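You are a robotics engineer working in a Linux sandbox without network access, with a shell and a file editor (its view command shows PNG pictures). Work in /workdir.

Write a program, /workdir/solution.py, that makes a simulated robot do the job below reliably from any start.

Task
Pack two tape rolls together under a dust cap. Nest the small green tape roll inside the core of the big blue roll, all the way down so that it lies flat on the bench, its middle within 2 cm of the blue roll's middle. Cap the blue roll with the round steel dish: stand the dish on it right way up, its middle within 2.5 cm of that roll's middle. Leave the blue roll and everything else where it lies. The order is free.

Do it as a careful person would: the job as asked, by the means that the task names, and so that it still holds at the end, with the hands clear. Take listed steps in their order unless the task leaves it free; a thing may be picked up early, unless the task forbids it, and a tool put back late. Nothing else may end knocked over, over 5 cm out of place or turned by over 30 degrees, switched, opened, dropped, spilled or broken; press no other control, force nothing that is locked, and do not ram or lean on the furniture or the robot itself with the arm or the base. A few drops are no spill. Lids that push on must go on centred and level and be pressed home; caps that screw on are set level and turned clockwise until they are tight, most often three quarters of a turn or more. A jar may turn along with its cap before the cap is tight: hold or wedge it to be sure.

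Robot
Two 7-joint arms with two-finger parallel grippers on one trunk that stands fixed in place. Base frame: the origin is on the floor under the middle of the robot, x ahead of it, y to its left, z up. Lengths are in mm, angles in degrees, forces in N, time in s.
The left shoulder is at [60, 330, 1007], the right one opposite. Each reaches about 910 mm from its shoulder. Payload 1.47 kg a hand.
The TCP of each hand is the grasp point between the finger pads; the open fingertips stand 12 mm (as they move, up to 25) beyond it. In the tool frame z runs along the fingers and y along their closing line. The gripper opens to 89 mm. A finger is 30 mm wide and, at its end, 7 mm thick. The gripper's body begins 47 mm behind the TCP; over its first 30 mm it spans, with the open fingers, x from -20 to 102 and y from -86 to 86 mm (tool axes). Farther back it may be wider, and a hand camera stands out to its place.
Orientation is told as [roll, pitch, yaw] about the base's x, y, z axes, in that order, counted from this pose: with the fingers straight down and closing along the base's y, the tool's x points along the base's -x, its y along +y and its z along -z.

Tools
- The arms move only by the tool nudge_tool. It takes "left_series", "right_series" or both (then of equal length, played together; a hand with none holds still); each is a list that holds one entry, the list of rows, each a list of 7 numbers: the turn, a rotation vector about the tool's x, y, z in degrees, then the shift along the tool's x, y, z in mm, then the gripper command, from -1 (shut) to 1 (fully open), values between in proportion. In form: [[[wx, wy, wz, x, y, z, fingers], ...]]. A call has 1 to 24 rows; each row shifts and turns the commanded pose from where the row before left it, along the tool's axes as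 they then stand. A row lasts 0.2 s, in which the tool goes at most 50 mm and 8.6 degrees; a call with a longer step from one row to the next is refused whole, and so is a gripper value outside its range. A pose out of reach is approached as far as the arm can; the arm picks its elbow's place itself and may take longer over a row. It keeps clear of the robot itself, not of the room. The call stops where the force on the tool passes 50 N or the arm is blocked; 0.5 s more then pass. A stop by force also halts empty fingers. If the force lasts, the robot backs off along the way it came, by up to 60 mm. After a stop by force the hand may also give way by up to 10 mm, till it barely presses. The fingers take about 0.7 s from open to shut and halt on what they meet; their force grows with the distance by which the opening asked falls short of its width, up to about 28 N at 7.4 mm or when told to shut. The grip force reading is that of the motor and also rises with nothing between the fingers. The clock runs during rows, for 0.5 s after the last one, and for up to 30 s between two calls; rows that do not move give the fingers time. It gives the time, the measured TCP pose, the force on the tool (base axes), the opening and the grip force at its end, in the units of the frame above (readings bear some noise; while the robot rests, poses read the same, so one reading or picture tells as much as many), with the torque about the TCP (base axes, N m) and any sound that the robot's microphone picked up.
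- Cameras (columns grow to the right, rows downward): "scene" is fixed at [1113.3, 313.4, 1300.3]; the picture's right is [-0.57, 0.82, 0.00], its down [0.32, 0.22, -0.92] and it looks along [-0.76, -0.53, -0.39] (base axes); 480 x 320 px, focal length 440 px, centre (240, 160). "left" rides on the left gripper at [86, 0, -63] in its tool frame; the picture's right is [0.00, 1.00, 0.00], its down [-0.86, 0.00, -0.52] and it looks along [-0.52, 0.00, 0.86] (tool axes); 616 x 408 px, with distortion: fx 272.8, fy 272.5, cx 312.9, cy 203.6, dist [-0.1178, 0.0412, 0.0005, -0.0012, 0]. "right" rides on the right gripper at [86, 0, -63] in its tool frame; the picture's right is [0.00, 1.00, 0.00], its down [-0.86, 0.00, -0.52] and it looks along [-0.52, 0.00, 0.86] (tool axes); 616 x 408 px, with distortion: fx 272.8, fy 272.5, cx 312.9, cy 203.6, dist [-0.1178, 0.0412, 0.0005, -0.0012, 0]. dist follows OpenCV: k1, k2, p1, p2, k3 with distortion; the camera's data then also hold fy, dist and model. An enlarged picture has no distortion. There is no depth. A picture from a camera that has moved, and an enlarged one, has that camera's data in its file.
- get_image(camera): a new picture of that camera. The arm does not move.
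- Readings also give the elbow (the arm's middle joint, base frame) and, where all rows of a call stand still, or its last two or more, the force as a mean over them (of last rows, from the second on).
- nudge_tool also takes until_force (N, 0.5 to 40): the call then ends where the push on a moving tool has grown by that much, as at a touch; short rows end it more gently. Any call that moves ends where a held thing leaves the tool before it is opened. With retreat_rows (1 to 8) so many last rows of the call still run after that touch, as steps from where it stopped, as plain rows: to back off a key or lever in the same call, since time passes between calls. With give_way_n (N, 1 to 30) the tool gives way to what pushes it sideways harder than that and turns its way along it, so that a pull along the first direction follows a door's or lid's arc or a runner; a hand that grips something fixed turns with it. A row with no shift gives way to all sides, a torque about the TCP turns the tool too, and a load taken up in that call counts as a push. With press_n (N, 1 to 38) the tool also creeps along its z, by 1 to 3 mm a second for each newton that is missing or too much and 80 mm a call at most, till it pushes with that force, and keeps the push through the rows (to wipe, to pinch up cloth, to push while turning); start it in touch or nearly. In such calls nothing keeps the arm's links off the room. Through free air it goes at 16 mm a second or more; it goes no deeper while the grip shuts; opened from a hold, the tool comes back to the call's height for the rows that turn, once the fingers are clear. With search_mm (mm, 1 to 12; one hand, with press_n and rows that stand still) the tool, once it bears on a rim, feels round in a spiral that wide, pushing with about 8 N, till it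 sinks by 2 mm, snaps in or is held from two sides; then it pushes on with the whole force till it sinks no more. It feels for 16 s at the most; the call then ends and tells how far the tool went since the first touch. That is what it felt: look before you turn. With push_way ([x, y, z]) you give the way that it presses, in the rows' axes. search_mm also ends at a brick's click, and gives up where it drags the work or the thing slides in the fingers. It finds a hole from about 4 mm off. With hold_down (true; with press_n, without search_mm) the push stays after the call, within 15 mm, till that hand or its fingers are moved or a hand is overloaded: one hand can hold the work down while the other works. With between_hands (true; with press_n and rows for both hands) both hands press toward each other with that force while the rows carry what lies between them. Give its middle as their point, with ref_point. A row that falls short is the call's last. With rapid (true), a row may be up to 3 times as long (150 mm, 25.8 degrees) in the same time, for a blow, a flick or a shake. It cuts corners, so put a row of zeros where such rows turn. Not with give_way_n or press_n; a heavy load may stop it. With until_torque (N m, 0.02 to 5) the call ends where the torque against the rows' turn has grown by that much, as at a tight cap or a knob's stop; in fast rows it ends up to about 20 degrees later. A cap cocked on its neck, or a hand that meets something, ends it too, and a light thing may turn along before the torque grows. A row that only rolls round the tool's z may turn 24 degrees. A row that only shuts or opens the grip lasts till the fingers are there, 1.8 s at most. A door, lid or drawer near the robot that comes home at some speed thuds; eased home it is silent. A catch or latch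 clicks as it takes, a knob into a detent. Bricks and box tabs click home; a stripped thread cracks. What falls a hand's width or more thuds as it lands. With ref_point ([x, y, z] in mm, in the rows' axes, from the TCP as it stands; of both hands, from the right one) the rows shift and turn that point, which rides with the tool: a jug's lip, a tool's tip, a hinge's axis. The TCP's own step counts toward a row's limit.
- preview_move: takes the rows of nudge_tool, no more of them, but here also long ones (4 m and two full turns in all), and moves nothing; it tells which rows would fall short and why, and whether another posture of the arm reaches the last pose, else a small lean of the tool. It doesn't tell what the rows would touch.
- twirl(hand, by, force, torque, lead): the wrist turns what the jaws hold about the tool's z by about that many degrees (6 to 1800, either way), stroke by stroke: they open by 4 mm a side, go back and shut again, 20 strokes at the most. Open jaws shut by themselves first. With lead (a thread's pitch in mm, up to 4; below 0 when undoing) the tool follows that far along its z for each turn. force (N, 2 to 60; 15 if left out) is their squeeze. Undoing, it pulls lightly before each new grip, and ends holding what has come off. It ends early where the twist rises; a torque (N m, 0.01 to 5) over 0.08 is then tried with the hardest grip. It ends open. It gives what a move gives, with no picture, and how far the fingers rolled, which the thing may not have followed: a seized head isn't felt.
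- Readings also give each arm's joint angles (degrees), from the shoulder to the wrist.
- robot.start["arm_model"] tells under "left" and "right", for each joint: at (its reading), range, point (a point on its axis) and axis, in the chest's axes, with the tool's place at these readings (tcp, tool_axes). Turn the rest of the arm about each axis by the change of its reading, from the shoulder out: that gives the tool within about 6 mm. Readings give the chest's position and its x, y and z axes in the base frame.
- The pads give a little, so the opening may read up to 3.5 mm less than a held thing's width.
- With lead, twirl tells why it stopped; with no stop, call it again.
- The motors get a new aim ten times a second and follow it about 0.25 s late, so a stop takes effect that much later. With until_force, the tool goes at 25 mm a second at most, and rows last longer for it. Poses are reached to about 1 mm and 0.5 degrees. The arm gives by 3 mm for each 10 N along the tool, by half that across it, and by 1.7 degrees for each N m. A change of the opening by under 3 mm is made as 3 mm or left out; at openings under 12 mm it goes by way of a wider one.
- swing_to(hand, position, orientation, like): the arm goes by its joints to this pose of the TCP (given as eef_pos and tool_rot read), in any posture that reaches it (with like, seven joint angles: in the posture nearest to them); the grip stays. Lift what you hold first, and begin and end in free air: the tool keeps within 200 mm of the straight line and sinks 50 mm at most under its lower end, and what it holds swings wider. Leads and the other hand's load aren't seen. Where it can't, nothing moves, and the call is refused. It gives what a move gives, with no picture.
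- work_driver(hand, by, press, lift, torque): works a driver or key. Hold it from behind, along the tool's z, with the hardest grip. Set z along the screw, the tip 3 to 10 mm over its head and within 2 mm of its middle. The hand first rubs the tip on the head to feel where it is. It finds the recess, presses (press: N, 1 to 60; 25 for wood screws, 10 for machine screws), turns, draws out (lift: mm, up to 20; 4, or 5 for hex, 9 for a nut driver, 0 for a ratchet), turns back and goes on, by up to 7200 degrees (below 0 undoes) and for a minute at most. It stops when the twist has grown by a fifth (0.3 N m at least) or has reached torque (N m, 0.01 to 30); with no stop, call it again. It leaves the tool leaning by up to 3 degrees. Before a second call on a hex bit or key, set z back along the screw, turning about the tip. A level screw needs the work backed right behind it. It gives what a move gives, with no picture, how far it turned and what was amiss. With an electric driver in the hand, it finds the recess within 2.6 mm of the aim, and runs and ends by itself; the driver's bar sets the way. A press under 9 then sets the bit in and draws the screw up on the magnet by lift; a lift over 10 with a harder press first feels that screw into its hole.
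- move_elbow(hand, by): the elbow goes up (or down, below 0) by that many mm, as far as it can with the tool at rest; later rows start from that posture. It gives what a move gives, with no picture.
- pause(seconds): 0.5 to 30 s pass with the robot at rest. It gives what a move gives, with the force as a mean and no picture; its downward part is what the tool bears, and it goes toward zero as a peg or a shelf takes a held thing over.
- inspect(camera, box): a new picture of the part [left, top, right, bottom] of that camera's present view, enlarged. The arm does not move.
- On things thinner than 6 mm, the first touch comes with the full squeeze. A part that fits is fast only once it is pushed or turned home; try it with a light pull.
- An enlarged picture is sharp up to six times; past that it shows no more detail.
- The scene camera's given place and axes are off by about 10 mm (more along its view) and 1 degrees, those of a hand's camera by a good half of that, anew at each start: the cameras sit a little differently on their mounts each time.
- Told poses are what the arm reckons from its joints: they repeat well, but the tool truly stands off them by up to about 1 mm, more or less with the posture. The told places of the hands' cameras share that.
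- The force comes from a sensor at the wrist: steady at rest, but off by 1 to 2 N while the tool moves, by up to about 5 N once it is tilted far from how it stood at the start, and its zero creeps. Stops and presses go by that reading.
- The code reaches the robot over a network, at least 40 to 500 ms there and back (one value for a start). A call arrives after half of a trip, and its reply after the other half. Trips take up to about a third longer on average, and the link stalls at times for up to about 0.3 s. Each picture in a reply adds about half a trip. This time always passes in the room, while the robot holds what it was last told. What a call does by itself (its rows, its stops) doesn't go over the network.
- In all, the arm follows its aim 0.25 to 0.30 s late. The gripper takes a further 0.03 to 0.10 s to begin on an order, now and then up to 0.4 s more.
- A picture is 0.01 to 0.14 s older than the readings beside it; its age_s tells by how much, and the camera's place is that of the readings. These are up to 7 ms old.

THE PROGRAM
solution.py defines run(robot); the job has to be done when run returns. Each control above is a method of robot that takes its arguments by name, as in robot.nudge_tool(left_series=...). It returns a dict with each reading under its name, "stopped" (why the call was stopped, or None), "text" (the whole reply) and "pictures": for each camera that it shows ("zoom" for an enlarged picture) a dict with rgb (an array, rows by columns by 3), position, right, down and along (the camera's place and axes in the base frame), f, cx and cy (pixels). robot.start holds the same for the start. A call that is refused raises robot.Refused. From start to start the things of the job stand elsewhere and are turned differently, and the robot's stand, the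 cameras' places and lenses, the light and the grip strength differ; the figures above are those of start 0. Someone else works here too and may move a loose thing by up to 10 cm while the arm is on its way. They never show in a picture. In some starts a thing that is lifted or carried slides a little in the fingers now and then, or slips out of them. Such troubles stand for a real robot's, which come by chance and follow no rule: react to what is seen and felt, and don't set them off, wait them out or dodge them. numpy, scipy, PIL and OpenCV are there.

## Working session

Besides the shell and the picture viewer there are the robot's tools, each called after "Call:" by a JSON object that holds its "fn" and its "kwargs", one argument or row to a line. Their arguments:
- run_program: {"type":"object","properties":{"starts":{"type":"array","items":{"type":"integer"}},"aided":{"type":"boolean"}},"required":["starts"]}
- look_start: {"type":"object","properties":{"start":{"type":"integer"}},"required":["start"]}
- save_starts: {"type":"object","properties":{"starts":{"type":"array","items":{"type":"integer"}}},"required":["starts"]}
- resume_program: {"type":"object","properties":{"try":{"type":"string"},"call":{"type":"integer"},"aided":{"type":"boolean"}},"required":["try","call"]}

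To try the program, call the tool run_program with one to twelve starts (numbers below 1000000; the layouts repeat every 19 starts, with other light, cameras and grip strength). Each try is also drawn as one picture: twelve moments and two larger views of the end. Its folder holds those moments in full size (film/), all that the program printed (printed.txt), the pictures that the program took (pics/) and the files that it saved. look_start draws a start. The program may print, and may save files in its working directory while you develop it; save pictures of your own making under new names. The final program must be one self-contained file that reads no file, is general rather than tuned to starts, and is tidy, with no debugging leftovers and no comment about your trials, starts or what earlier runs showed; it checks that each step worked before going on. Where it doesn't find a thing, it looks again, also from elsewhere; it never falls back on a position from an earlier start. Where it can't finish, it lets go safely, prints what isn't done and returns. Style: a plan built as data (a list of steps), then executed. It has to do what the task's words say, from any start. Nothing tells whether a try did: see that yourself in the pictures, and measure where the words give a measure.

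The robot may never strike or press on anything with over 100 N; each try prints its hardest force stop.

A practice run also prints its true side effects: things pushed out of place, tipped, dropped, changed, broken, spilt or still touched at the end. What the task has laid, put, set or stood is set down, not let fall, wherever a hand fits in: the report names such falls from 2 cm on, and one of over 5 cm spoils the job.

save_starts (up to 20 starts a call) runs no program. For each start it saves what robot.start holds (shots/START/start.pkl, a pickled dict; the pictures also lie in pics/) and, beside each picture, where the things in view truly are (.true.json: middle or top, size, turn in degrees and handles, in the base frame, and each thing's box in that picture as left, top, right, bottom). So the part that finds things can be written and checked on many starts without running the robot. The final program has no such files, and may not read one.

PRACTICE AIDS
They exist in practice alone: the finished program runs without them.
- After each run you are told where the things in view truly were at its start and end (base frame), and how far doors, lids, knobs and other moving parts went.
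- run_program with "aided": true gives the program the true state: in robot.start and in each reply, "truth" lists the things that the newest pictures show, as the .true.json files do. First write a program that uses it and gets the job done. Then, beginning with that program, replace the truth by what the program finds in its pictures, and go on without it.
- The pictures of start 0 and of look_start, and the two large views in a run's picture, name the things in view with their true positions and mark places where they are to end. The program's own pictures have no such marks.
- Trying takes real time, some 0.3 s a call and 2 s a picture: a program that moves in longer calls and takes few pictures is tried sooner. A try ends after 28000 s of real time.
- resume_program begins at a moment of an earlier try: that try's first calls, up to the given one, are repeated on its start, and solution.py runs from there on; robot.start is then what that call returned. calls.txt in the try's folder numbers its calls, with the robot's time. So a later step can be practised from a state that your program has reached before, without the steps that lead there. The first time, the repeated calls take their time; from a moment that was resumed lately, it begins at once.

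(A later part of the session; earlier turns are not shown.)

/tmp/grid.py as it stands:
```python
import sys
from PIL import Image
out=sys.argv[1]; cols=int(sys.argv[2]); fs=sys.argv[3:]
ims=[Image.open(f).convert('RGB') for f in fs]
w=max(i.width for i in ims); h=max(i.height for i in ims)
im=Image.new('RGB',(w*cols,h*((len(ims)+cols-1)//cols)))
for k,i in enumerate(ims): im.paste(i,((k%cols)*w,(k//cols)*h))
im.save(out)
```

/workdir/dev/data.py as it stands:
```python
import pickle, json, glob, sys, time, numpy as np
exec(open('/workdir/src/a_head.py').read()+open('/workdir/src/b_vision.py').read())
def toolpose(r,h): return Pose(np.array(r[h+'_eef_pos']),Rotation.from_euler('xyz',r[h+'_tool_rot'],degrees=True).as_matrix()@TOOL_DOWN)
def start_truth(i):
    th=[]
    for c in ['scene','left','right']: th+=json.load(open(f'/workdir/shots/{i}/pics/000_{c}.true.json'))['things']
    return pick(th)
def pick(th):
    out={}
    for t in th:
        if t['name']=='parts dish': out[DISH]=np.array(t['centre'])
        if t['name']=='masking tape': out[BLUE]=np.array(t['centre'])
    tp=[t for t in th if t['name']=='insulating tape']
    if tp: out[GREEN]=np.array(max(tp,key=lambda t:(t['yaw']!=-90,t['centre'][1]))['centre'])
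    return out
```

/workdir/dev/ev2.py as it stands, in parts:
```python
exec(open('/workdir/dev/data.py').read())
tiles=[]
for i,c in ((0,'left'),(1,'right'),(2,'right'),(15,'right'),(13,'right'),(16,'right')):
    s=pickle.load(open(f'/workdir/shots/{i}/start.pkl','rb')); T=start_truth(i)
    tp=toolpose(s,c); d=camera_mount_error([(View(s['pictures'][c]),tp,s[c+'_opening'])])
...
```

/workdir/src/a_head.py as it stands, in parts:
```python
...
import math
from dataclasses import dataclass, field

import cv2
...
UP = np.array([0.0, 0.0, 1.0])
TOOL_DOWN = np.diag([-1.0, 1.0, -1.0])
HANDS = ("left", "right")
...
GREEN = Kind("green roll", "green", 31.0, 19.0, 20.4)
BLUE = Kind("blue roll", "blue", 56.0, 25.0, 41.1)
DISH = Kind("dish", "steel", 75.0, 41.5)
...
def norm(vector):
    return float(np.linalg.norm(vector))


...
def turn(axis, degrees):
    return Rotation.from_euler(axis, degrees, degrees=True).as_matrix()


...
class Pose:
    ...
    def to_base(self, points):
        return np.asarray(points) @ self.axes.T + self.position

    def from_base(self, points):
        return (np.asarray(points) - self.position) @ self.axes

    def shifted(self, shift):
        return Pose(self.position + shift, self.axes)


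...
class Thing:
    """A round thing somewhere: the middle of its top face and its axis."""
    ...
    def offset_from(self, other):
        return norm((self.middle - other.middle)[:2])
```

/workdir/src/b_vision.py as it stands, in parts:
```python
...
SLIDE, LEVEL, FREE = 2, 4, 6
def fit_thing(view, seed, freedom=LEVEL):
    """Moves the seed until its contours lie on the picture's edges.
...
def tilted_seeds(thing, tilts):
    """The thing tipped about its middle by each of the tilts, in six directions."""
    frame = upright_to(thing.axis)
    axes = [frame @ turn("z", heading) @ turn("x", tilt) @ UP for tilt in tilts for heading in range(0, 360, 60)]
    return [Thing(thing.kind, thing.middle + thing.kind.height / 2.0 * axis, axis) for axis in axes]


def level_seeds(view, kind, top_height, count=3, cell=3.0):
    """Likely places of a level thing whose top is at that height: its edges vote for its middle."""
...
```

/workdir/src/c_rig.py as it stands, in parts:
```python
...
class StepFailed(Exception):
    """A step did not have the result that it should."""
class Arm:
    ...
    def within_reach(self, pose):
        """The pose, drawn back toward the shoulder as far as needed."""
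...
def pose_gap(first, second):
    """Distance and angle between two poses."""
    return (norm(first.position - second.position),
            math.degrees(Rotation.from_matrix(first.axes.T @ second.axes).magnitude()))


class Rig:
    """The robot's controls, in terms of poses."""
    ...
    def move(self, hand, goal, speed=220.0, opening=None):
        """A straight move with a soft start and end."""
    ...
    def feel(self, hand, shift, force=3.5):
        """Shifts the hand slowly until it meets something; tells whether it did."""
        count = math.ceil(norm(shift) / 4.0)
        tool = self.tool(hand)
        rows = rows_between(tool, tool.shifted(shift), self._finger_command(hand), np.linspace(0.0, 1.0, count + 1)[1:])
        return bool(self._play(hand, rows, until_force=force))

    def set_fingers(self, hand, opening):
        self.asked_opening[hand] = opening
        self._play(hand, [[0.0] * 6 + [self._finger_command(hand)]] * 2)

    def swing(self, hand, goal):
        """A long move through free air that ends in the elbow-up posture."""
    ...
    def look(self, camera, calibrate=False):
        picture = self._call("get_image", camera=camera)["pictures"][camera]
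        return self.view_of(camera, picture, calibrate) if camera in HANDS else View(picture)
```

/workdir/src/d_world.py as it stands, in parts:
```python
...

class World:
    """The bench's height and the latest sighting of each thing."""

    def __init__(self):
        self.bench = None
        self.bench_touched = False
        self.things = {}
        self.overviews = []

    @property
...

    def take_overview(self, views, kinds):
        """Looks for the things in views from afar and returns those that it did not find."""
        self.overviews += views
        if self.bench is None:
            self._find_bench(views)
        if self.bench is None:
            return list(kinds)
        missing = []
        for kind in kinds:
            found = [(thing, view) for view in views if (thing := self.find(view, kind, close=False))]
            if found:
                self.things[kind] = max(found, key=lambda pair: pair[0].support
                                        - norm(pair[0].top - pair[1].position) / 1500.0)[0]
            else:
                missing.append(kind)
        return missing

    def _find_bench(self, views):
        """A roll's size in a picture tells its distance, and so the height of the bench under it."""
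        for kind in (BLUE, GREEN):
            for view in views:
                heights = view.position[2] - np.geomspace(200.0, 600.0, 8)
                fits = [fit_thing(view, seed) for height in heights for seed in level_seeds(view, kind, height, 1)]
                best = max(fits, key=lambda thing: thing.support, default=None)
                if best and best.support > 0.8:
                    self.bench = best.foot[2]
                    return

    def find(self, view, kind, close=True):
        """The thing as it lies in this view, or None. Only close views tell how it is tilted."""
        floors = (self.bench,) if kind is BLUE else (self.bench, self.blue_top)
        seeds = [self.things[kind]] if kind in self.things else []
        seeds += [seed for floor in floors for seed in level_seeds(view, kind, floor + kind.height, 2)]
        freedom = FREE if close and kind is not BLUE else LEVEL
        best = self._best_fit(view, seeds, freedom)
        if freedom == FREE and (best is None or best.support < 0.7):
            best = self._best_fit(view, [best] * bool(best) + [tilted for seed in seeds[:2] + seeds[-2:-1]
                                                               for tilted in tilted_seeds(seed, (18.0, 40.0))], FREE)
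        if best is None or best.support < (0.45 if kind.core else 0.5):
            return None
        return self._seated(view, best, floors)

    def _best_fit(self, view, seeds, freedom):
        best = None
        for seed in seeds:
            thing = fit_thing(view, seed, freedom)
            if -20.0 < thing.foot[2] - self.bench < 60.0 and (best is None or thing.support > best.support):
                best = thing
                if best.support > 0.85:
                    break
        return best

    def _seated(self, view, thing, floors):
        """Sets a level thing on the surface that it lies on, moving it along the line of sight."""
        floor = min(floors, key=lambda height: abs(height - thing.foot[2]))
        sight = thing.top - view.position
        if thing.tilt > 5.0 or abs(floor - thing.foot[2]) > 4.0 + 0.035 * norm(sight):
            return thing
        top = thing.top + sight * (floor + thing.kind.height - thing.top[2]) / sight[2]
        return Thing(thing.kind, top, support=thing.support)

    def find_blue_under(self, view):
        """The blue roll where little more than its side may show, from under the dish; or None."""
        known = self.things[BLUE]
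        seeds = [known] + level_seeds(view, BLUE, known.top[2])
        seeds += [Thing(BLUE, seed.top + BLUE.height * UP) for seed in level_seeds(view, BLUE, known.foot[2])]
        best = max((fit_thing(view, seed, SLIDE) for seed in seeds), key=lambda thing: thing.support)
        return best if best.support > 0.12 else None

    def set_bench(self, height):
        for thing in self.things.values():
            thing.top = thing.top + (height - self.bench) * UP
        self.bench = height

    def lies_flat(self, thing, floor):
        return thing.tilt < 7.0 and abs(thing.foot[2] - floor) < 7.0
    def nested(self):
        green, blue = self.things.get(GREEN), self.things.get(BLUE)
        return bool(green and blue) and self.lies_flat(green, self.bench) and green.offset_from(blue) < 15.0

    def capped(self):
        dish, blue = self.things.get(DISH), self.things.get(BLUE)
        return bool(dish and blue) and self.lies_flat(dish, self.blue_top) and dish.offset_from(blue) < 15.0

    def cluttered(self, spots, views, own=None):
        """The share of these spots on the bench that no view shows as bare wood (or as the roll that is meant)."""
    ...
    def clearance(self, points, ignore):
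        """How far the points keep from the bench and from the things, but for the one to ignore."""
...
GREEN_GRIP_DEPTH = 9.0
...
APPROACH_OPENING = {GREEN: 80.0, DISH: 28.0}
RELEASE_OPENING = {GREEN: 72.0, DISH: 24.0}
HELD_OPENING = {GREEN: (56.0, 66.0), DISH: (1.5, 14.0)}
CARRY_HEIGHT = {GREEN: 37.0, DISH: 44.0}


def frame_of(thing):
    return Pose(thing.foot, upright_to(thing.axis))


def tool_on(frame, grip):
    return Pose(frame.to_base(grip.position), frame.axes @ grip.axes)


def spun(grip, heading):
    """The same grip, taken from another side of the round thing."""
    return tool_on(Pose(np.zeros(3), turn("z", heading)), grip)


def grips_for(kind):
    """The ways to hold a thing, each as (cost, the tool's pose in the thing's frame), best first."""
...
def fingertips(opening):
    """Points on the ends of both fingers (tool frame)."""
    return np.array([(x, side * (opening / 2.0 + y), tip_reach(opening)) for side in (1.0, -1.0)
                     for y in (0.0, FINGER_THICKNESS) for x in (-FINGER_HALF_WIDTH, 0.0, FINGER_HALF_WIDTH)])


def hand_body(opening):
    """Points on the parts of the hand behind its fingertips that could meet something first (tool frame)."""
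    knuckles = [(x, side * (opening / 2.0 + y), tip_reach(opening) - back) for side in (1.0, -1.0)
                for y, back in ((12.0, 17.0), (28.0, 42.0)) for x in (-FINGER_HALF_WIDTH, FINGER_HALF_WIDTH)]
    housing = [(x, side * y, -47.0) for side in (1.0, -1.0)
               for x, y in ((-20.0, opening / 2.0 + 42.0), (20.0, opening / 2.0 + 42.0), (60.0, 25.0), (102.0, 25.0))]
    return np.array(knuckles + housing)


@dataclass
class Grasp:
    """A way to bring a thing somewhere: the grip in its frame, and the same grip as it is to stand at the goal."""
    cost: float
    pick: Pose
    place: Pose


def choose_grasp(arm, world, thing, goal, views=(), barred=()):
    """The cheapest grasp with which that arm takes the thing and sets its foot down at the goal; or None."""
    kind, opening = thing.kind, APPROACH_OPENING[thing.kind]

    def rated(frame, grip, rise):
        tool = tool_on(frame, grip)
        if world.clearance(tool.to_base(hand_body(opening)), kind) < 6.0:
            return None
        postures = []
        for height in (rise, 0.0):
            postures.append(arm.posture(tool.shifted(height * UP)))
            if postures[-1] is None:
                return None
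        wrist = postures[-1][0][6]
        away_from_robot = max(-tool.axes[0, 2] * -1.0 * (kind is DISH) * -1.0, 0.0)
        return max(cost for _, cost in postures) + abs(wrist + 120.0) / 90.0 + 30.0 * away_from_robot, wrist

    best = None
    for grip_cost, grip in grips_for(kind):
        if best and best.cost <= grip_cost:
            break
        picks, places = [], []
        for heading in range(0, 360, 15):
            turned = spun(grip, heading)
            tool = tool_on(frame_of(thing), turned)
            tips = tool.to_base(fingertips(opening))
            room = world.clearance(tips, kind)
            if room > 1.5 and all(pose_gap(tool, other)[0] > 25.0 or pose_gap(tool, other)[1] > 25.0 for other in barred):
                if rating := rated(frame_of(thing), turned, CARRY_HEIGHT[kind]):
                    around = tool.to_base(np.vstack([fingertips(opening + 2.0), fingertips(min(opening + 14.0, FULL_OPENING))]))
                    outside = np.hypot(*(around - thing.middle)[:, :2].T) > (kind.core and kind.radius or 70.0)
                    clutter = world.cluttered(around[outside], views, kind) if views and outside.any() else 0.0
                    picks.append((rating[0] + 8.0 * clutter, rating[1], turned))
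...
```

```bash
cd /workdir; python3 - <<'EOF'
s=open('src/d_world.py').read()
i=s.index('@dataclass\nclass Grasp:')
s=s[:i]+'''@dataclass
class Grasp:
    """A way to bring a thing somewhere: the tool's pose in its frame, and the turn to give it on the way."""
    cost: float
    grip: Pose
    spin: float


def choose_grasp(arm, world, thing, goal, views=(), barred=()):
    """The cheapest grasp with which that arm takes the thing and brings its foot to the goal; or None."""
    kind, opening = thing.kind, APPROACH_OPENING[thing.kind]

    def rated(tool, rise):
        """The cost of that pose and the wrist's angle in it; None if the hand has no room there or above."""
        if world.clearance(tool.to_base(hand_body(opening)), kind) < 6.0:
            return None
        raised = arm.posture(tool.shifted(rise * UP))
        posture = raised and arm.posture(tool)
        if not posture:
            return None
        wrist = posture[0][6]
        reaching_over = 30.0 * max(-tool.axes[0, 2], 0.0) + 3.0 * max(tool.axes[0, 0], 0.0)
        return max(raised[1], posture[1]) + abs(wrist + 120.0) / 90.0 + reaching_over, wrist

    def clutter(tool):
        spots = tool.to_base(np.vstack([fingertips(opening + 2.0), fingertips(opening + 14.0)]))
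        spots = spots[np.hypot(*(spots - thing.middle)[:, :2].T) > kind.radius]
        return 8.0 * world.cluttered(spots, views, kind) if views and len(spots) else 0.0

    best = None
    for grip_cost, grip in grips_for(kind):
        if best and best.cost <= grip_cost:
            break
        picks, places = [], []
        for heading in range(0, 360, 15):
            tool = tool_on(frame_of(thing), spun(grip, heading))
            fresh = all(max(pose_gap(tool, other)) > 25.0 for other in barred)
            if fresh and world.clearance(tool.to_base(fingertips(opening)), kind) > 1.5:
                if rating := rated(tool, CARRY_HEIGHT[kind]):
                    picks.append((heading, rating[0] + clutter(tool), rating[1]))
            if rating := rated(spun(grip, heading).shifted(goal), world.bench + CARRY_HEIGHT[kind] - goal[2]):
                places.append((heading, *rating))
        for (first, pick_cost, pick_wrist), (last, place_cost, place_wrist) in itertools.product(picks, places):
            spin = (last - first + 180.0) % 360.0 - 180.0
            cost = grip_cost + pick_cost + place_cost + abs(spin) / 60.0
            if max(abs(spin), abs(pick_wrist - place_wrist)) < 100.0 and (best is None or cost < best.cost):
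                best = Grasp(cost, spun(grip, first), spin)
    return best
'''
open('src/d_world.py','w').write(s)
EOF
cat > src/e_job.py <<'EOF'


# ---------------------------------------------------------------- the job's state

LOOK_HEIGHT = 130.0
HOVER_GAP = 12.0
MAX_PLANS = 14


@dataclass
class Transfer:
    """One hand brings one thing to a spot on the bench or, with no spot, to the blue roll."""
    hand: str
    kind: Kind
    spot: np.ndarray = None
    grasp: Grasp = None
    taken_at: Pose = None


class Job:
    """What the steps share: the robot, what is known of the bench, and the transfer under way."""

    def __init__(self, robot):
        self.rig = Rig(robot)
        self.world = World()
        self.transfer = None
        self.barred_grips = []

    def goal_of(self, kind, spot=None):
        """Where the thing's foot is to be when the fingers let go of it."""
        if spot is not None:
            return np.array([spot[0], spot[1], self.world.bench])
        sunk = GREEN.height - GREEN_GRIP_DEPTH if kind is GREEN else 0.0
        return self.world.things[BLUE].top - sunk * UP

    def grasp_for(self, hand, thing, spot=None, views=()):
        return choose_grasp(self.rig.arms[hand], self.world, thing, self.goal_of(thing.kind, spot),
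                            views, self.barred_grips)

    def grip_pose(self, transfer):
        return tool_on(frame_of(self.world.things[transfer.kind]), transfer.grasp.grip)

    def holds(self, transfer):
        least, most = HELD_OPENING[transfer.kind]
        return self.rig.asked_opening[transfer.hand] == 0.0 and least < self.rig.opening(transfer.hand) < most

    def sight(self, view, kind):
        """Finds the thing in a close view and notes its place; returns how far it lies from the last one."""
        before, thing = self.world.things.get(kind), self.world.find(view, kind)
        if thing is None:
            raise StepFailed(f"the {kind.name} does not show where it should")
        self.world.things[kind] = thing
        return norm(thing.middle - before.middle) if before else math.inf


# ---------------------------------------------------------------- steps

def park(job, hand):
    side = job.rig.arms[hand].side
    job.rig.swing(hand, Pose(np.array([380.0, side * 480.0, job.world.bench + 260.0]), turn("z", side * 55.0) @ TOOL_DOWN))


def survey(job):
    """Looks from one place after another until everything that the plan needs has been seen."""
    rig, world = job.rig, job.world
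    world.overviews = []
    missing = [BLUE, DISH] if world.green_inside else [BLUE, DISH, GREEN]
    for hand, lookout in [(None, None), *LOOKOUTS]:
        if hand is None:
            views = [rig.look(camera, calibrate=camera in HANDS) for camera in (*HANDS, "scene")]
        else:
            rig.swing(hand, lookout)
            views = [rig.look(hand, calibrate=True)]
        missing = world.take_overview(views, missing)
        if not missing:
            return
    raise StepFailed("not found: " + ", ".join(kind.name for kind in missing))


def make_room(job, transfer):
    job.transfer = transfer
    park(job, HANDS[1 - HANDS.index(transfer.hand)])


def approach(job, transfer):
    """Looks down on the thing, and settles on a grasp that keeps the fingers off whatever lies beside it."""
    rig, world, hand, kind = job.rig, job.world, transfer.hand, transfer.kind
    views = []
    for _ in range(2):
        transfer.grasp = job.grasp_for(hand, world.things[kind], transfer.spot, views)
        if transfer.grasp is None:
            raise StepFailed(f"the {hand} hand has no grasp on the {kind.name}")
        if not views:
            rig.swing(hand, job.grip_pose(transfer).shifted(LOOK_HEIGHT * UP))
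            rig.set_fingers(hand, APPROACH_OPENING[kind])
            views = [rig.look(hand, calibrate=True)]
            job.sight(views[0], kind)
            world.note_others(views[0], kind)
            views += world.overviews


def hover(job, transfer):
    """Brings the fingertips just over the thing, and corrects until a look finds it right under them."""
    rig, hand, kind = job.rig, transfer.hand, transfer.kind
    for _ in range(4):
        rig.move(hand, backed_off(job.grip_pose(transfer), kind))
        moved = job.sight(rig.look(hand), kind)
        if moved < 2.5:
            return
        if moved > 15.0:
            break
    raise StepFailed(f"the {kind.name} has been moved")


def descend(job, transfer):
    """Feels down to the grip. Beside the green roll, a light touch of the bench gives its exact height."""
    rig, world, hand, kind = job.rig, job.world, transfer.hand, transfer.kind
    grip = job.grip_pose(transfer)
    if kind is GREEN and not world.bench_touched and world.lies_flat(world.things[kind], world.bench):
        beyond = lowest(grip, rig.opening(hand)) - world.bench + 7.0
        touched = rig.feel(hand, grip.position - beyond * UP - rig.tool(hand).position)
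        height = lowest(rig.tool(hand), rig.opening(hand))
        blocked = not touched or height > world.bench + 7.0
        if not blocked:
            world.set_bench(height)
            rig.move(hand, job.grip_pose(transfer), speed=60.0)
    else:
        rig.feel(hand, grip.position - rig.tool(hand).position)
        blocked = pose_gap(rig.tool(hand), grip)[0] > 6.0
    if blocked:
        job.barred_grips.append(grip)
        raise StepFailed(f"the fingers did not get down beside the {kind.name}")
    if job.sight(rig.look(hand), kind) > 5.0:
        raise StepFailed(f"the {kind.name} is not between the fingers")


def close(job, transfer):
    job.rig.set_fingers(transfer.hand, 0.0)
    transfer.taken_at = job.rig.tool(transfer.hand)
    if not job.holds(transfer):
        raise StepFailed(f"the fingers did not close on the {transfer.kind.name}")


def carry_to(job, transfer, foot, spin=0.0, speed=150.0):
    """Brings the held thing, upright, with its foot to that point; then checks how it hangs."""
    rig, world, hand, kind = job.rig, job.world, transfer.hand, transfer.kind
    grip = grip_of(rig.tool(hand), world.things[kind])
    rig.move(hand, tool_on(Pose(foot, turn("z", spin)), grip), speed)
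    if not job.holds(transfer):
        raise StepFailed(f"the {kind.name} has slipped out of the fingers")
    world.things[kind] = thing_in(rig.tool(hand), grip, kind)
    view = rig.look(hand)
    world.things[kind] = world.find_held(view, kind) or world.things[kind]
    return view


def carry_level(job, transfer):
    """The height for the held thing's foot on its way: low, but over whatever is known to stand there."""
    world, kind = job.world, transfer.kind
    start, goal = world.things[kind].foot, job.goal_of(kind, transfer.spot)
    way = np.linspace(start[:2], goal[:2], 30)
    tops = [other.top[2] + other.kind.radius * math.sin(math.radians(other.tilt)) for other in world.things.values()
            if other.kind is not kind and np.hypot(*(way - other.top[:2]).T).min() < kind.radius + other.kind.radius + 8.0]
    return max([world.bench + CARRY_HEIGHT[kind], *(top + HOVER_GAP for top in tops)])


def lift(job, transfer):
    foot = job.world.things[transfer.kind].foot
    carry_to(job, transfer, np.append(foot[:2], carry_level(job, transfer)), speed=100.0)


def carry(job, transfer):
    """Carries the thing until it is about to pass over its goal's edge."""
    world, kind = job.world, transfer.kind
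    foot, goal = world.things[kind].foot, job.goal_of(kind, transfer.spot)
    way = (goal - foot)[:2]
    short = min(norm(way), kind.radius + BLUE.radius + 10.0)
    stop = np.append(goal[:2] - short * way / max(norm(way), 1e-6), carry_level(job, transfer))
    view = carry_to(job, transfer, stop, transfer.grasp.spin)
    if transfer.spot is None:
        world.things[BLUE] = world.find(view, BLUE) or world.things[BLUE]


def align(job, transfer):
    """Centres the held thing over its goal, going by pictures that show both."""
    world, kind = job.world, transfer.kind
    for _ in range(6):
        goal = job.goal_of(kind, transfer.spot)
        view = carry_to(job, transfer, np.append(goal[:2], carry_level(job, transfer)), speed=100.0)
        if transfer.spot is not None:
            return
        blue = world.find(view, BLUE) if kind is GREEN else world.find_blue_under(view)
        if blue is None:
            raise StepFailed("the blue roll does not show where it should")
        world.things[BLUE] = blue
        if world.things[kind].offset_from(blue) < ALIGNED[kind] and world.things[kind].tilt < 5.0:
            return
    raise StepFailed(f"the {kind.name} could not be centred over the blue roll")


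def lower(job, transfer):
    """Feels down until the thing stands, or the fingers stand on the blue roll with the green one inside."""
    rig, world, hand, kind = job.rig, job.world, transfer.hand, transfer.kind
    grip = grip_of(rig.tool(hand), world.things[kind])
    goal = job.goal_of(kind, transfer.spot)
    touched = rig.feel(hand, (goal[2] - 12.0 - world.things[kind].foot[2]) * UP, SET_DOWN_FORCE)
    if not job.holds(transfer):
        raise StepFailed(f"the {kind.name} has slipped out of the fingers")
    world.things[kind] = thing_in(rig.tool(hand), grip, kind)
    if not touched or world.things[kind].foot[2] > goal[2] + 6.0:
        raise StepFailed(f"the {kind.name} did not come down where it should")


def release(job, transfer):
    rig, hand, kind = job.rig, transfer.hand, transfer.kind
    rig.set_fingers(hand, RELEASE_OPENING[kind])
    withdraw(job, hand, kind)


def withdraw(job, hand, kind):
    """Draws the fingers out along their own line, then lifts the hand to where it overlooks the place."""
    rig, world = job.rig, job.world
    if lowest(rig.tool(hand), rig.opening(hand)) < world.blue_top + DISH.height + HOVER_GAP:
        rig.move(hand, backed_off(rig.tool(hand), kind), speed=100.0)
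    rise = world.bench + LOOK_HEIGHT + 20.0 - lowest(rig.tool(hand), rig.opening(hand))
    if rise > 0.0:
        rig.move(hand, rig.arms[hand].within_reach(rig.tool(hand).shifted(rise * UP)))


def confirm(job, transfer):
    world, kind = job.world, transfer.kind
    view = job.rig.look(transfer.hand)
    job.sight(view, kind)
    job.transfer = None
    if transfer.spot is not None:
        return
    if kind is GREEN:
        job.sight(view, BLUE)
        world.green_inside = world.nested()
    else:
        world.things[BLUE] = world.find_blue_under(view) or world.things[BLUE]
    if not (world.green_inside if kind is GREEN else world.capped()):
        raise StepFailed(f"the {kind.name} does not lie as it should")


def let_go(job):
    """After a failure: sets down what the hand holds, where it was taken if it can, and lifts the hand clear."""
    rig, transfer = job.rig, job.transfer
    if transfer is None:
        return
    job.transfer = None
    hand, kind = transfer.hand, transfer.kind
    if job.holds(transfer):
        level = transfer.taken_at.position[2] + CARRY_HEIGHT[kind]
        with suppress(StepFailed):
            rig.move(hand, rig.tool(hand).shifted(max(level - rig.tool(hand).position[2], 0.0) * UP), speed=100.0)
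            rig.move(hand, transfer.taken_at.shifted(CARRY_HEIGHT[kind] * UP), speed=150.0)
        with suppress(StepFailed):
            rig.feel(hand, (job.world.bench - lowest(rig.tool(hand), rig.opening(hand))) * UP, SET_DOWN_FORCE)
    with suppress(StepFailed):
        if rig.asked_opening[hand] == 0.0:
            rig.set_fingers(hand, RELEASE_OPENING[kind])
        withdraw(job, hand, kind)


# ---------------------------------------------------------------- the plan

@dataclass
class Step:
    action: Callable
    subject: object


TRANSFER_ACTIONS = (make_room, approach, hover, descend, close, lift, carry, align, lower, release, confirm)


def best_hand(job, thing, spot=None):
    """The hand that brings the thing there best, or None."""
    grasps = {hand: grasp for hand in HANDS if (grasp := job.grasp_for(hand, thing, spot))}
    return min(grasps, key=lambda hand: grasps[hand].cost, default=None)


def route(job, thing):
    hand = best_hand(job, thing)
    if hand:
        return [Transfer(hand, thing.kind)]
    raise StepFailed(f"no hand can bring the {thing.kind.name} to the blue roll")


def make_plan(job):
    """The steps that are still to do, going by what was last seen."""
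    world = job.world
    transfers = []
    if not world.green_inside:
        transfers += route(job, world.things[GREEN])
    if transfers or not world.capped():
        transfers += route(job, world.things[DISH])
    return [Step(action, transfer) for transfer in transfers for action in TRANSFER_ACTIONS]


def run(robot):
    job = Job(robot)
    for _ in range(MAX_PLANS):
        try:
            survey(job)
            for step in make_plan(job):
                step.action(job, step.subject)
            break
        except StepFailed as failure:
            print(f"{failure}; looking again")
            let_go(job)
    for hand in HANDS:
        with suppress(StepFailed):
            park(job, hand)
    if not job.world.green_inside:
        print("Not done: the green roll is not nested in the blue roll.")
    if not job.world.capped():
        print("Not done: the dish does not cap the blue roll.")
EOF
python3 - <<'EOF'
import re
p='/workdir/src/a_head.py'; s=open(p).read()
s=s.replace("from dataclasses import dataclass, field\n","from collections.abc import Callable\nfrom contextlib import suppress\nfrom dataclasses import dataclass, field\n")
open(p,'w').write(s)
p='/workdir/src/d_world.py'; s=open(p).read()
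s=s.replace("""        self.things = {}
        self.overviews = []
""","""        self.green_inside = False
        self.things = {}
        self.overviews = []
""")
old=s[s.index("    def take_overview"):s.index("    def _find_bench")]
new='''    def take_overview(self, views, kinds):
        """Looks for the things in these views and returns those that it did not find."""
        self.overviews += views
        if self.bench is None:
            self._find_bench(views)
        if self.bench is None:
            return kinds
        missing = []
        for kind in kinds:
            found = [(thing.support - norm(thing.top - view.position) / 1000.0, thing)
                     for view in views if (thing := self.find(view, kind))]
            if found:
                self.things[kind] = max(found, key=lambda pair: pair[0])[1]
            else:
                missing.append(kind)
        if missing == [BLUE] and BLUE in self.things and self.things[DISH].offset_from(self.things[BLUE]) < DISH.radius:
            self.things[BLUE] = next(filter(None, map(self.find_blue_under, views)), self.things[BLUE])
            return []
        self.green_inside = self.green_inside or (not missing and self.nested())
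        return missing

    def note_others(self, view, but):
        """Takes over the places of the other things that this view shows plainly and from near by."""
        for kind in (GREEN, BLUE, DISH):
            thing = kind is not but and self.find(view, kind, tilts=())
            if thing and thing.support > 0.7:
                self.things[kind] = thing

'''
s=s.replace(old,new)
old=s[s.index("    def find(self"):s.index("    def _best_fit")]
new='''    def find(self, view, kind, tilts=(18.0, 40.0)):
        """The thing as it lies in this view, or None. Only a view from near by tells how it is tilted."""
        floors = (self.bench,) if kind is BLUE else (self.bench, self.blue_top)
        seeds = [self.things[kind]] if kind in self.things else []
        seeds += [seed for floor in floors for seed in level_seeds(view, kind, floor + kind.height, 2)]
        near = [seed for seed in seeds if kind is not BLUE and norm(seed.top - view.position) < NEAR]
        best = self._best_fit(view, [(seed, FREE) for seed in near]
                              + [(seed, LEVEL) for seed in seeds if not any(seed is other for other in near)]
                              + [(tilted, FREE) for seed in near[:3] for tilted in tilted_seeds(seed, tilts)])
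        return best and self._seated(view, best, floors)

    def find_held(self, view, kind):
        """The thing as it hangs in the fingers, near where it should; or None."""
        expected = self.things[kind]
        seeds = [expected, Thing(kind, expected.top - 6.0 * UP, expected.axis), *tilted_seeds(expected, (12.0, 25.0))]
        best = self._best_fit(view, [(seed, FREE) for seed in seeds], enough=0.55, least=0.3)
        if best is None or norm(best.middle - expected.middle) > 0.6 * kind.radius:
            return None
        if best.tilt < 4.0:
            return Thing(kind, best.middle + kind.height / 2.0 * UP, support=best.support)
        return best

'''
s=s.replace(old,new)
old=s[s.index("    def _best_fit"):s.index("    def _seated")]
new='''    def _best_fit(self, view, attempts, enough=0.7, least=0.45):
        best = None
        for seed, freedom in attempts:
            thing = fit_thing(view, seed, freedom)
            if -20.0 < thing.foot[2] - self.bench < 80.0 and thing.support > (best.support if best else least):
                best = thing
                if best.support > enough:
                    break
        return best

'''
s=s.replace(old,new)
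s=s.replace("""        self.bench = height

    def lies_flat""","""        self.bench, self.bench_touched = height, True

    def lies_flat""")
s=s.replace("""class World:
""","""NEAR = 330.0


class World:
""")
s=s.replace("""CARRY_HEIGHT = {GREEN: 37.0, DISH: 44.0}
""","""CARRY_HEIGHT = {GREEN: 37.0, DISH: 44.0}
BACK_OFF = {GREEN: 24.0, DISH: 44.0}
ALIGNED = {GREEN: 2.0, DISH: 5.0}
SET_DOWN_FORCE = 4.5
""")
s=s.replace('''def spun(grip, heading):''','''def grip_of(tool, thing):
    frame = frame_of(thing)
    return Pose(frame.from_base(tool.position), frame.axes.T @ tool.axes)


def thing_in(tool, grip, kind):
    """The thing that the tool holds with that grip."""
    axes = tool.axes @ grip.axes.T
    return Thing(kind, tool.position - axes @ (grip.position - kind.height * UP), axes[:, 2])


def backed_off(tool, kind):
    """The pose drawn back along the fingers until they are just clear of the thing that they grip."""
    return tool.shifted(-BACK_OFF[kind] * tool.axes[:, 2])


def spun(grip, heading):''')
s=s.replace('''def hand_body(opening):''','''def lowest(tool, opening):
    return float(tool.to_base(fingertips(opening))[:, 2].min())


def hand_body(opening):''')
open(p,'w').write(s)
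p='/workdir/src/e_job.py'; s=open(p).read()
s=s.replace("MAX_PLANS = 14\n","""MAX_PLANS = 14
LOOKOUTS = [(hand, Pose(np.array([x, side * y, 1150.0]), turn("y", -10.0) @ TOOL_DOWN))
            for x, y in ((450.0, 230.0), (560.0, 480.0), (580.0, 160.0)) for hand, side in zip(HANDS, (1.0, -1.0))]
""")
open(p,'w').write(s)
EOF
cat > dev/build.sh <<'EOF'
#!/bin/bash
cd /workdir; cat src/a_head.py src/b_vision.py src/c_rig.py src/d_world.py src/e_job.py > dev/plain.py
if [ "$1" = log ]; then cat dev/plain.py dev/harness.py $2 > solution.py; else cp dev/plain.py solution.py; fi
python3 -c "import ast;ast.parse(open('/workdir/solution.py').read())"; wc -l solution.py
EOF
chmod +x dev/build.sh
cat > dev/harness.py <<'EOF'


# ---- dev harness
import pickle, time, traceback
_f = open('out.txt', 'w'); _say = print
def log(*a): _f.write(' '.join(map(str, a)) + '\n'); _f.flush()
def print(*a): log('!!!', *a); _say(*a)
np.set_printoptions(suppress=True, precision=1, linewidth=200)
class Proxy:
    def __init__(s, robot):
        s.r = robot; s.start = robot.start; s.Refused = robot.Refused; s.truth = {}; s.n = 0; s.pics = []; s.last = robot.start; s.take(robot.start)
    def take(s, rep):
        th = rep.get('truth', [])
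        for t in th:
            if t['name'] == 'parts dish': s.truth[DISH] = t
            if t['name'] == 'masking tape': s.truth[BLUE] = t
        tp = [t for t in th if t['name'] == 'insulating tape' and not (t['yaw'] == -90 and (GREEN not in s.truth or norm(np.array(t['centre']) - s.truth[GREEN]['centre']) > 20))]
        if tp: s.truth[GREEN] = tp[0]
    def tr(s): return ' '.join(f"{k.colour[0]}{[int(x) for x in t['centre']]}{'/%d' % t['tilt'] if t['tilt'] else ''}" for k, t in s.truth.items()).replace(', ', ',')
    def __getattr__(s, name):
        def call(**k):
            s.n += 1
            try: rep = getattr(s.r, name)(**k)
            except s.Refused as e: log('  REFUSED', name, e); raise
            s.take(rep)
            h = k.get('hand') or ('left' if 'left_series' in k else 'right' if 'right_series' in k else None)
            if name == 'get_image':
                s.pics.append((s.n, s.step, rep, {a: b for a, b in s.last.items() if a != 'pictures'}, {a.name: b for a, b in s.truth.items()})); log('  ', s.n, 'pic', k['camera'])
            elif h and h + '_eef_pos' in rep:
                s.last = rep
                extra = [x for x in rep['text'].split('\n') if not x.startswith(('t:', 'left_', 'right_', 'chest', 'left joints', 'right joints'))]
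                log('  ', s.n, name[:5], 't', rep['t'], h[0], rep[h + '_eef_pos'], [round(x) for x in rep[h + '_tool_rot']], 'F', rep[h + '_contact_force'], 'o', rep[h + '_opening'], rep[h + '_gripper_force'], s.tr(), str(extra)[:200] if extra else '')
            return rep
        return call
def _wrap(fn):
    def go(job, *a):
        p = job.rig.robot; p.step = fn.__name__; t0 = time.process_time()
        log('>', fn.__name__, *(f'{x.hand} {x.kind.name}' for x in a if isinstance(x, Transfer)))
        try: return fn(job, *a)
        finally:
            log('   =', f'cpu {time.process_time() - t0:.1f} bench {job.world.bench}', *(f"| {k.colour[0]} {t.middle - p.truth[k]['centre'] if k in p.truth else t.middle} t{t.tilt:.0f} s{t.support:.2f}" for k, t in job.world.things.items()),
                *([job.rig.mount_error, job.transfer and job.transfer.grasp and (round(job.transfer.grasp.cost, 1), job.transfer.grasp.spin)] if fn.__name__ in ('approach',) else []))
    return go
TRANSFER_ACTIONS = tuple(map(_wrap, TRANSFER_ACTIONS)); survey = _wrap(survey); let_go = _wrap(let_go); make_plan = _wrap(make_plan)
_run = run
def run(robot):
    p = Proxy(robot); p.step = ''
    try: _run(p)
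    except Exception: log(traceback.format_exc()); raise
    finally: pickle.dump(p.pics, open('pics.pkl', 'wb'))
EOF
dev/build.sh log
cat > dev/off1.py <<'EOF'
# offline: survey + plan on saved starts
import pickle, json, sys, time
exec(open('/workdir/dev/plain.py').read())
src=open('/workdir/dev/data.py').read(); exec(src[src.index('def toolpose'):])
np.set_printoptions(suppress=True,precision=0,linewidth=200)
class Fake:
    class Refused(Exception): pass
    def __init__(s,i): s.start=pickle.load(open(f'/workdir/shots/{i}/start.pkl','rb'))
    def get_image(s,camera): return {'pictures':{camera:s.start['pictures'][camera]}}
    def swing_to(s,**k): raise RuntimeError('lookout')
for i in map(int,sys.argv[1:]):
    job=Job(Fake(i)); T=start_truth(i); t0=time.time()
    try: survey(job)
    except RuntimeError as e: print(i,'needs lookout',job.world.bench,[k.name for k in job.world.things]); continue
    t1=time.time(); o=f'{i:2d} bench {job.world.bench:.0f} '+' '.join(f'{k.colour[0]}{t.middle-T[k]}{t.support:.2f}' for k,t in job.world.things.items())
    for k in (GREEN,DISH):
        for h in HANDS:
            g=job.grasp_for(h,job.world.things[k])
            o+=f' | {h[0]} '+('-' if g is None else f"{g.cost:.1f} {Rotation.from_matrix(g.grip.axes@TOOL_DOWN).as_euler('xyz',degrees=True)} {g.spin:.0f}")
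    print(o.replace('  ',' ').replace('.]',']').replace('. ',' '),f'{t1-t0:.1f} {time.time()-t1:.1f}')
EOF
nproc; python3 dev/off1.py $(seq 0 18)
```

```text
1173 solution.py
2
 0 bench 864 b[-6 -3 5]1.00 s[-2 -1 4]0.97 g[-3 -3 5]1.00 | l - | r 0.1 [ 0  0 -60] 0 | l - | r 0.5 [ 20  0 -45] 0 1.1 2.4
 1 bench 858 b[ 2 -0 -1]1.00 s[ 2 -0 -2]1.00 g[ 4 0 -1]0.92 | l 7.6 [ -0 -10 -15] 0 | r 0.2 [ 0  0 -30] 0 | l 0.6 [20 0 0] 0 | r 0.4 [ 20  0 -30] 0 1.3 1.5
 2 bench 856 b[ 7 2 -4]0.96 s[ 9 1 -4]0.83 g[ 5 1 -4]1.00 | l 15.3 [-0 15 90] 45 | r 5.3 [ 0 -5 0] 0 | l 0.5 [-20  0 45] 0 | r 2.9 [ 20  0 -45] 0 1.4 2.3
 3 bench 857 b[ 3 2 -3]1.00 s[ 1 1 -3]1.00 g[ 5 1 -3]0.92 | l 6.0 [ -0 -10 -15] 0 | r 1.6 [ 0  0 -30] 0 | l 0.4 [20 0 0] 0 | r 0.2 [ 20  0 -30] 0 1.4 1.2
 4 bench 854 b[ 7 6 -5]1.00 s[ 5 6 -6]0.92 g[ 5 2 -5]1.00 | l 0.2 [ 0 0 30] 0 | r 0.1 [ 0  0 -15] 0 | l 3.2 [-20  0 75] -45 | r - 1.2 0.8
 5 bench 854 b[ 5 -0 -5]1.00 s[ 3 2 -6]1.00 g[ 5 -4 -5]0.99 | l - | r 5.6 [ -0 -5 -15] 15 | l 0.3 [-20  0 60] -15 | r 0.3 [ 20  0 -30] 0 1.2 2.7
 6 bench 860 b[ 2 -4 1]0.94 s[-0 -4 -0]0.78 g[ 4 -6 1]0.93 | l 1.6 [ 0 0 30] 0 | r 0.2 [ 0  0 -30] 0 | l 0.7 [-20  0 75] -30 | r - 1.3 0.8
 7 bench 852 b[ 4 2 -7]0.99 s[ 4 3 -8]0.92 g[ 3 -2 -7]1.00 | l 8.6 [ -0 -15 -30] 15 | r 0.3 [ 0  0 -45] 0 | l 0.7 [-20  0 45] 0 | r 0.4 [ 20  0 -30] 0 1.2 1.6
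 8 bench 860 b[7 0 1]1.00 s[ 1 -2 -0]1.00 g[ 8 -1 1]0.90 | l 14.3 [ 0 15 120] -30 | r 0.3 [ 0  0 -30] 0 | l 0.4 [-20  0 30] 0 | r 0.4 [ 20  0 -30] 0 1.2 1.7
 9 bench 858 b[ 3 0 -2]1.00 s[ 0 2 -2]0.78 g[ 6 2 -2]0.86 | l 0.1 [ 0 0 45] 0 | r - | l 1.1 [-20  0 60] 0 | r - 1.5 2.7
10 bench 859 b[-0 -3 -0]0.94 s[ 0 -0 -1]1.00 g[-2 -3 -0]1.00 | l 4.1 [ -0 -5 -15] 0 | r 0.1 [ 0  0 -30] 0 | l 0.4 [-20  0 45] -15 | r 1.1 [-20  0 45] -15 1.1 0.8
11 bench 855 b[ 5 -1 -4]0.90 s[ 3 -0 -5]0.86 g[-0 -2 -4]1.00 | l 0.3 [ 0 0 15] 0 | r 5.6 [ 0 -5 0] 0 | l 0.1 [-20  0 45] 0 | r 0.2 [ 20  0 -30] 0 1.3 1.3
12 bench 857 b[ 0 0 -2]1.00 s[ 6 2 -3]0.86 g[ 2 -0 -2]1.00 | l 0.1 [ 0 0 15] 0 | r 0.2 [ 0  0 -30] 0 | l 0.4 [20 0 0] 0 | r 2.1 [ 20  0 -30] 0 1.1 0.7
13 bench 854 b[ 4 3 -5]1.00 s[ 2 -3 -6]0.89 g[ 5 1 -5]0.99 | l 8.6 [ -0 -15 -30] 15 | r 0.2 [ 0  0 -30] 0 | l 0.6 [-20  0 45] 0 | r - 1.3 1.7
14 bench 856 b[ 0 1 -4]1.00 s[ 1 3 -4]1.00 g[12 6 -4]0.97 | l - | r 0.4 [ 0  0 -60] 0 | l 0.7 [-20  0 75] -30 | r 1.7 [ 20  0 -30] 0 1.4 1.7
15 bench 857 b[ 4 2 -2]0.93 s[ 1 3 -3]0.92 g[ 2 1 -2]1.00 | l 9.4 [ 0 -15 -15] 0 | r 0.1 [ 0  0 -45] 0 | l 0.4 [-20  0 45] 0 | r 0.4 [ 20  0 -30] 0 1.7 2.1
16 bench 855 b[ 5 -1 -5]1.00 s[ 7 6 -5]0.89 g[ 3 -0 -5]1.00 | l - | r 0.1 [ 0  0 -45] 0 | l 0.7 [-20  0 45] -15 | r 0.6 [ 20  0 -30] 0 1.7 2.3
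17 bench 864 b[-7 7 4]0.56 s[12 15 29]1.00 g[-6 12 4]0.97 | l 11.0 [ -0 -15 -30] 15 | r 0.1 [ 0  0 -45] 0 | l 0.6 [-20  0 45] 0 | r - 1.8 2.0
18 bench 853 b[ 4 -3 -7]1.00 s[ 3 -1 -7]0.97 g[ 5 -13 -7]0.83 | l - | r 6.2 [ 0 -5 -30] 30 | l 0.3 [-20  0 45] 0 | r 0.2 [ 20  0 -45] 0 1.6 2.7
```

```bash
cd /workdir; python3 - <<'EOF'
p='/workdir/src/d_world.py'; s=open(p).read()
old=s[s.index("    def _find_bench"):s.index("    def find(self")]
new='''    def gauge_bench(self, views):
        """A roll's size in a picture tells its distance, and so the height of the bench under it."""
        estimates = []
        for view, kind in itertools.product(views, (BLUE, GREEN)):
            heights = view.position[2] - np.geomspace(200.0, 600.0, 8) if self.bench is None else [self.bench + kind.height]
            for seed in [seed for height in heights for seed in level_seeds(view, kind, height, 1)]:
                thing = fit_thing(view, seed)
                if thing.support > 0.8 and (self.bench is None or abs(thing.foot[2] - self.bench) < 15.0):
                    estimates.append((norm(thing.top - view.position) ** 2 / kind.radius, thing.foot[2]))
                    break
        if estimates and not self.bench_touched:
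            self.set_bench(min(estimates)[1])

'''
s=s.replace(old,new)
s=s.replace("self._find_bench(views)","self.gauge_bench(views)")
s=s.replace("self.bench, self.bench_touched = height, True","self.bench = height")
s=s.replace("return best and self._seated(view, best, floors)","return best and self._seated(view, best)")
old=s[s.index("    def _seated"):s.index("        sight = thing.top")]
new='''    def _seated(self, view, thing):
        """Sets a level thing on the surface that it lies on, moving it along the line of sight."""
        over_blue = thing.kind is not BLUE and BLUE in self.things and thing.offset_from(self.things[BLUE]) < BLUE.radius
        floor = self.blue_top if over_blue and thing.foot[2] > self.bench + BLUE.height / 2.0 else self.bench
'''
s=s.replace(old,new)
open(p,'w').write(s)
p='/workdir/src/e_job.py'; s=open(p).read()
s=s.replace("""            world.set_bench(height)
""","""            world.set_bench(height)
            world.bench_touched = True
""")
s=s.replace("""            job.sight(views[0], kind)
""","""            world.gauge_bench(views)
            job.sight(views[0], kind)
""")
open(p,'w').write(s)
EOF
dev/build.sh log; python3 dev/off1.py 7 17 18 | cut -c1-100; python3 /tmp/grid.py /tmp/g.png 2 shots/17/pics/000_left.png shots/17/pics/000_right.png shots/17/pics/000_scene.png
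```

```text
1178 solution.py
 7 bench 852 b[ 4 2 -7]0.99 s[ 4 3 -8]0.92 g[ 3 -2 -7]1.00 | l 8.6 [ -0 -15 -30] 15 | r 0.3 [ 0  0 -
17 bench 856 b[ 2 0 -4]0.56 s[ 6 -18 -4]1.00 g[ 3 1 -4]0.97 | l - | r 0.1 [ 0  0 -45] 0 | l 0.6 [-20
18 bench 853 b[ 4 -3 -7]1.00 s[ 3 -1 -7]0.97 g[ 5 -13 -7]0.83 | l - | r 6.2 [ 0 -5 -30] 30 | l 0.3 [
```

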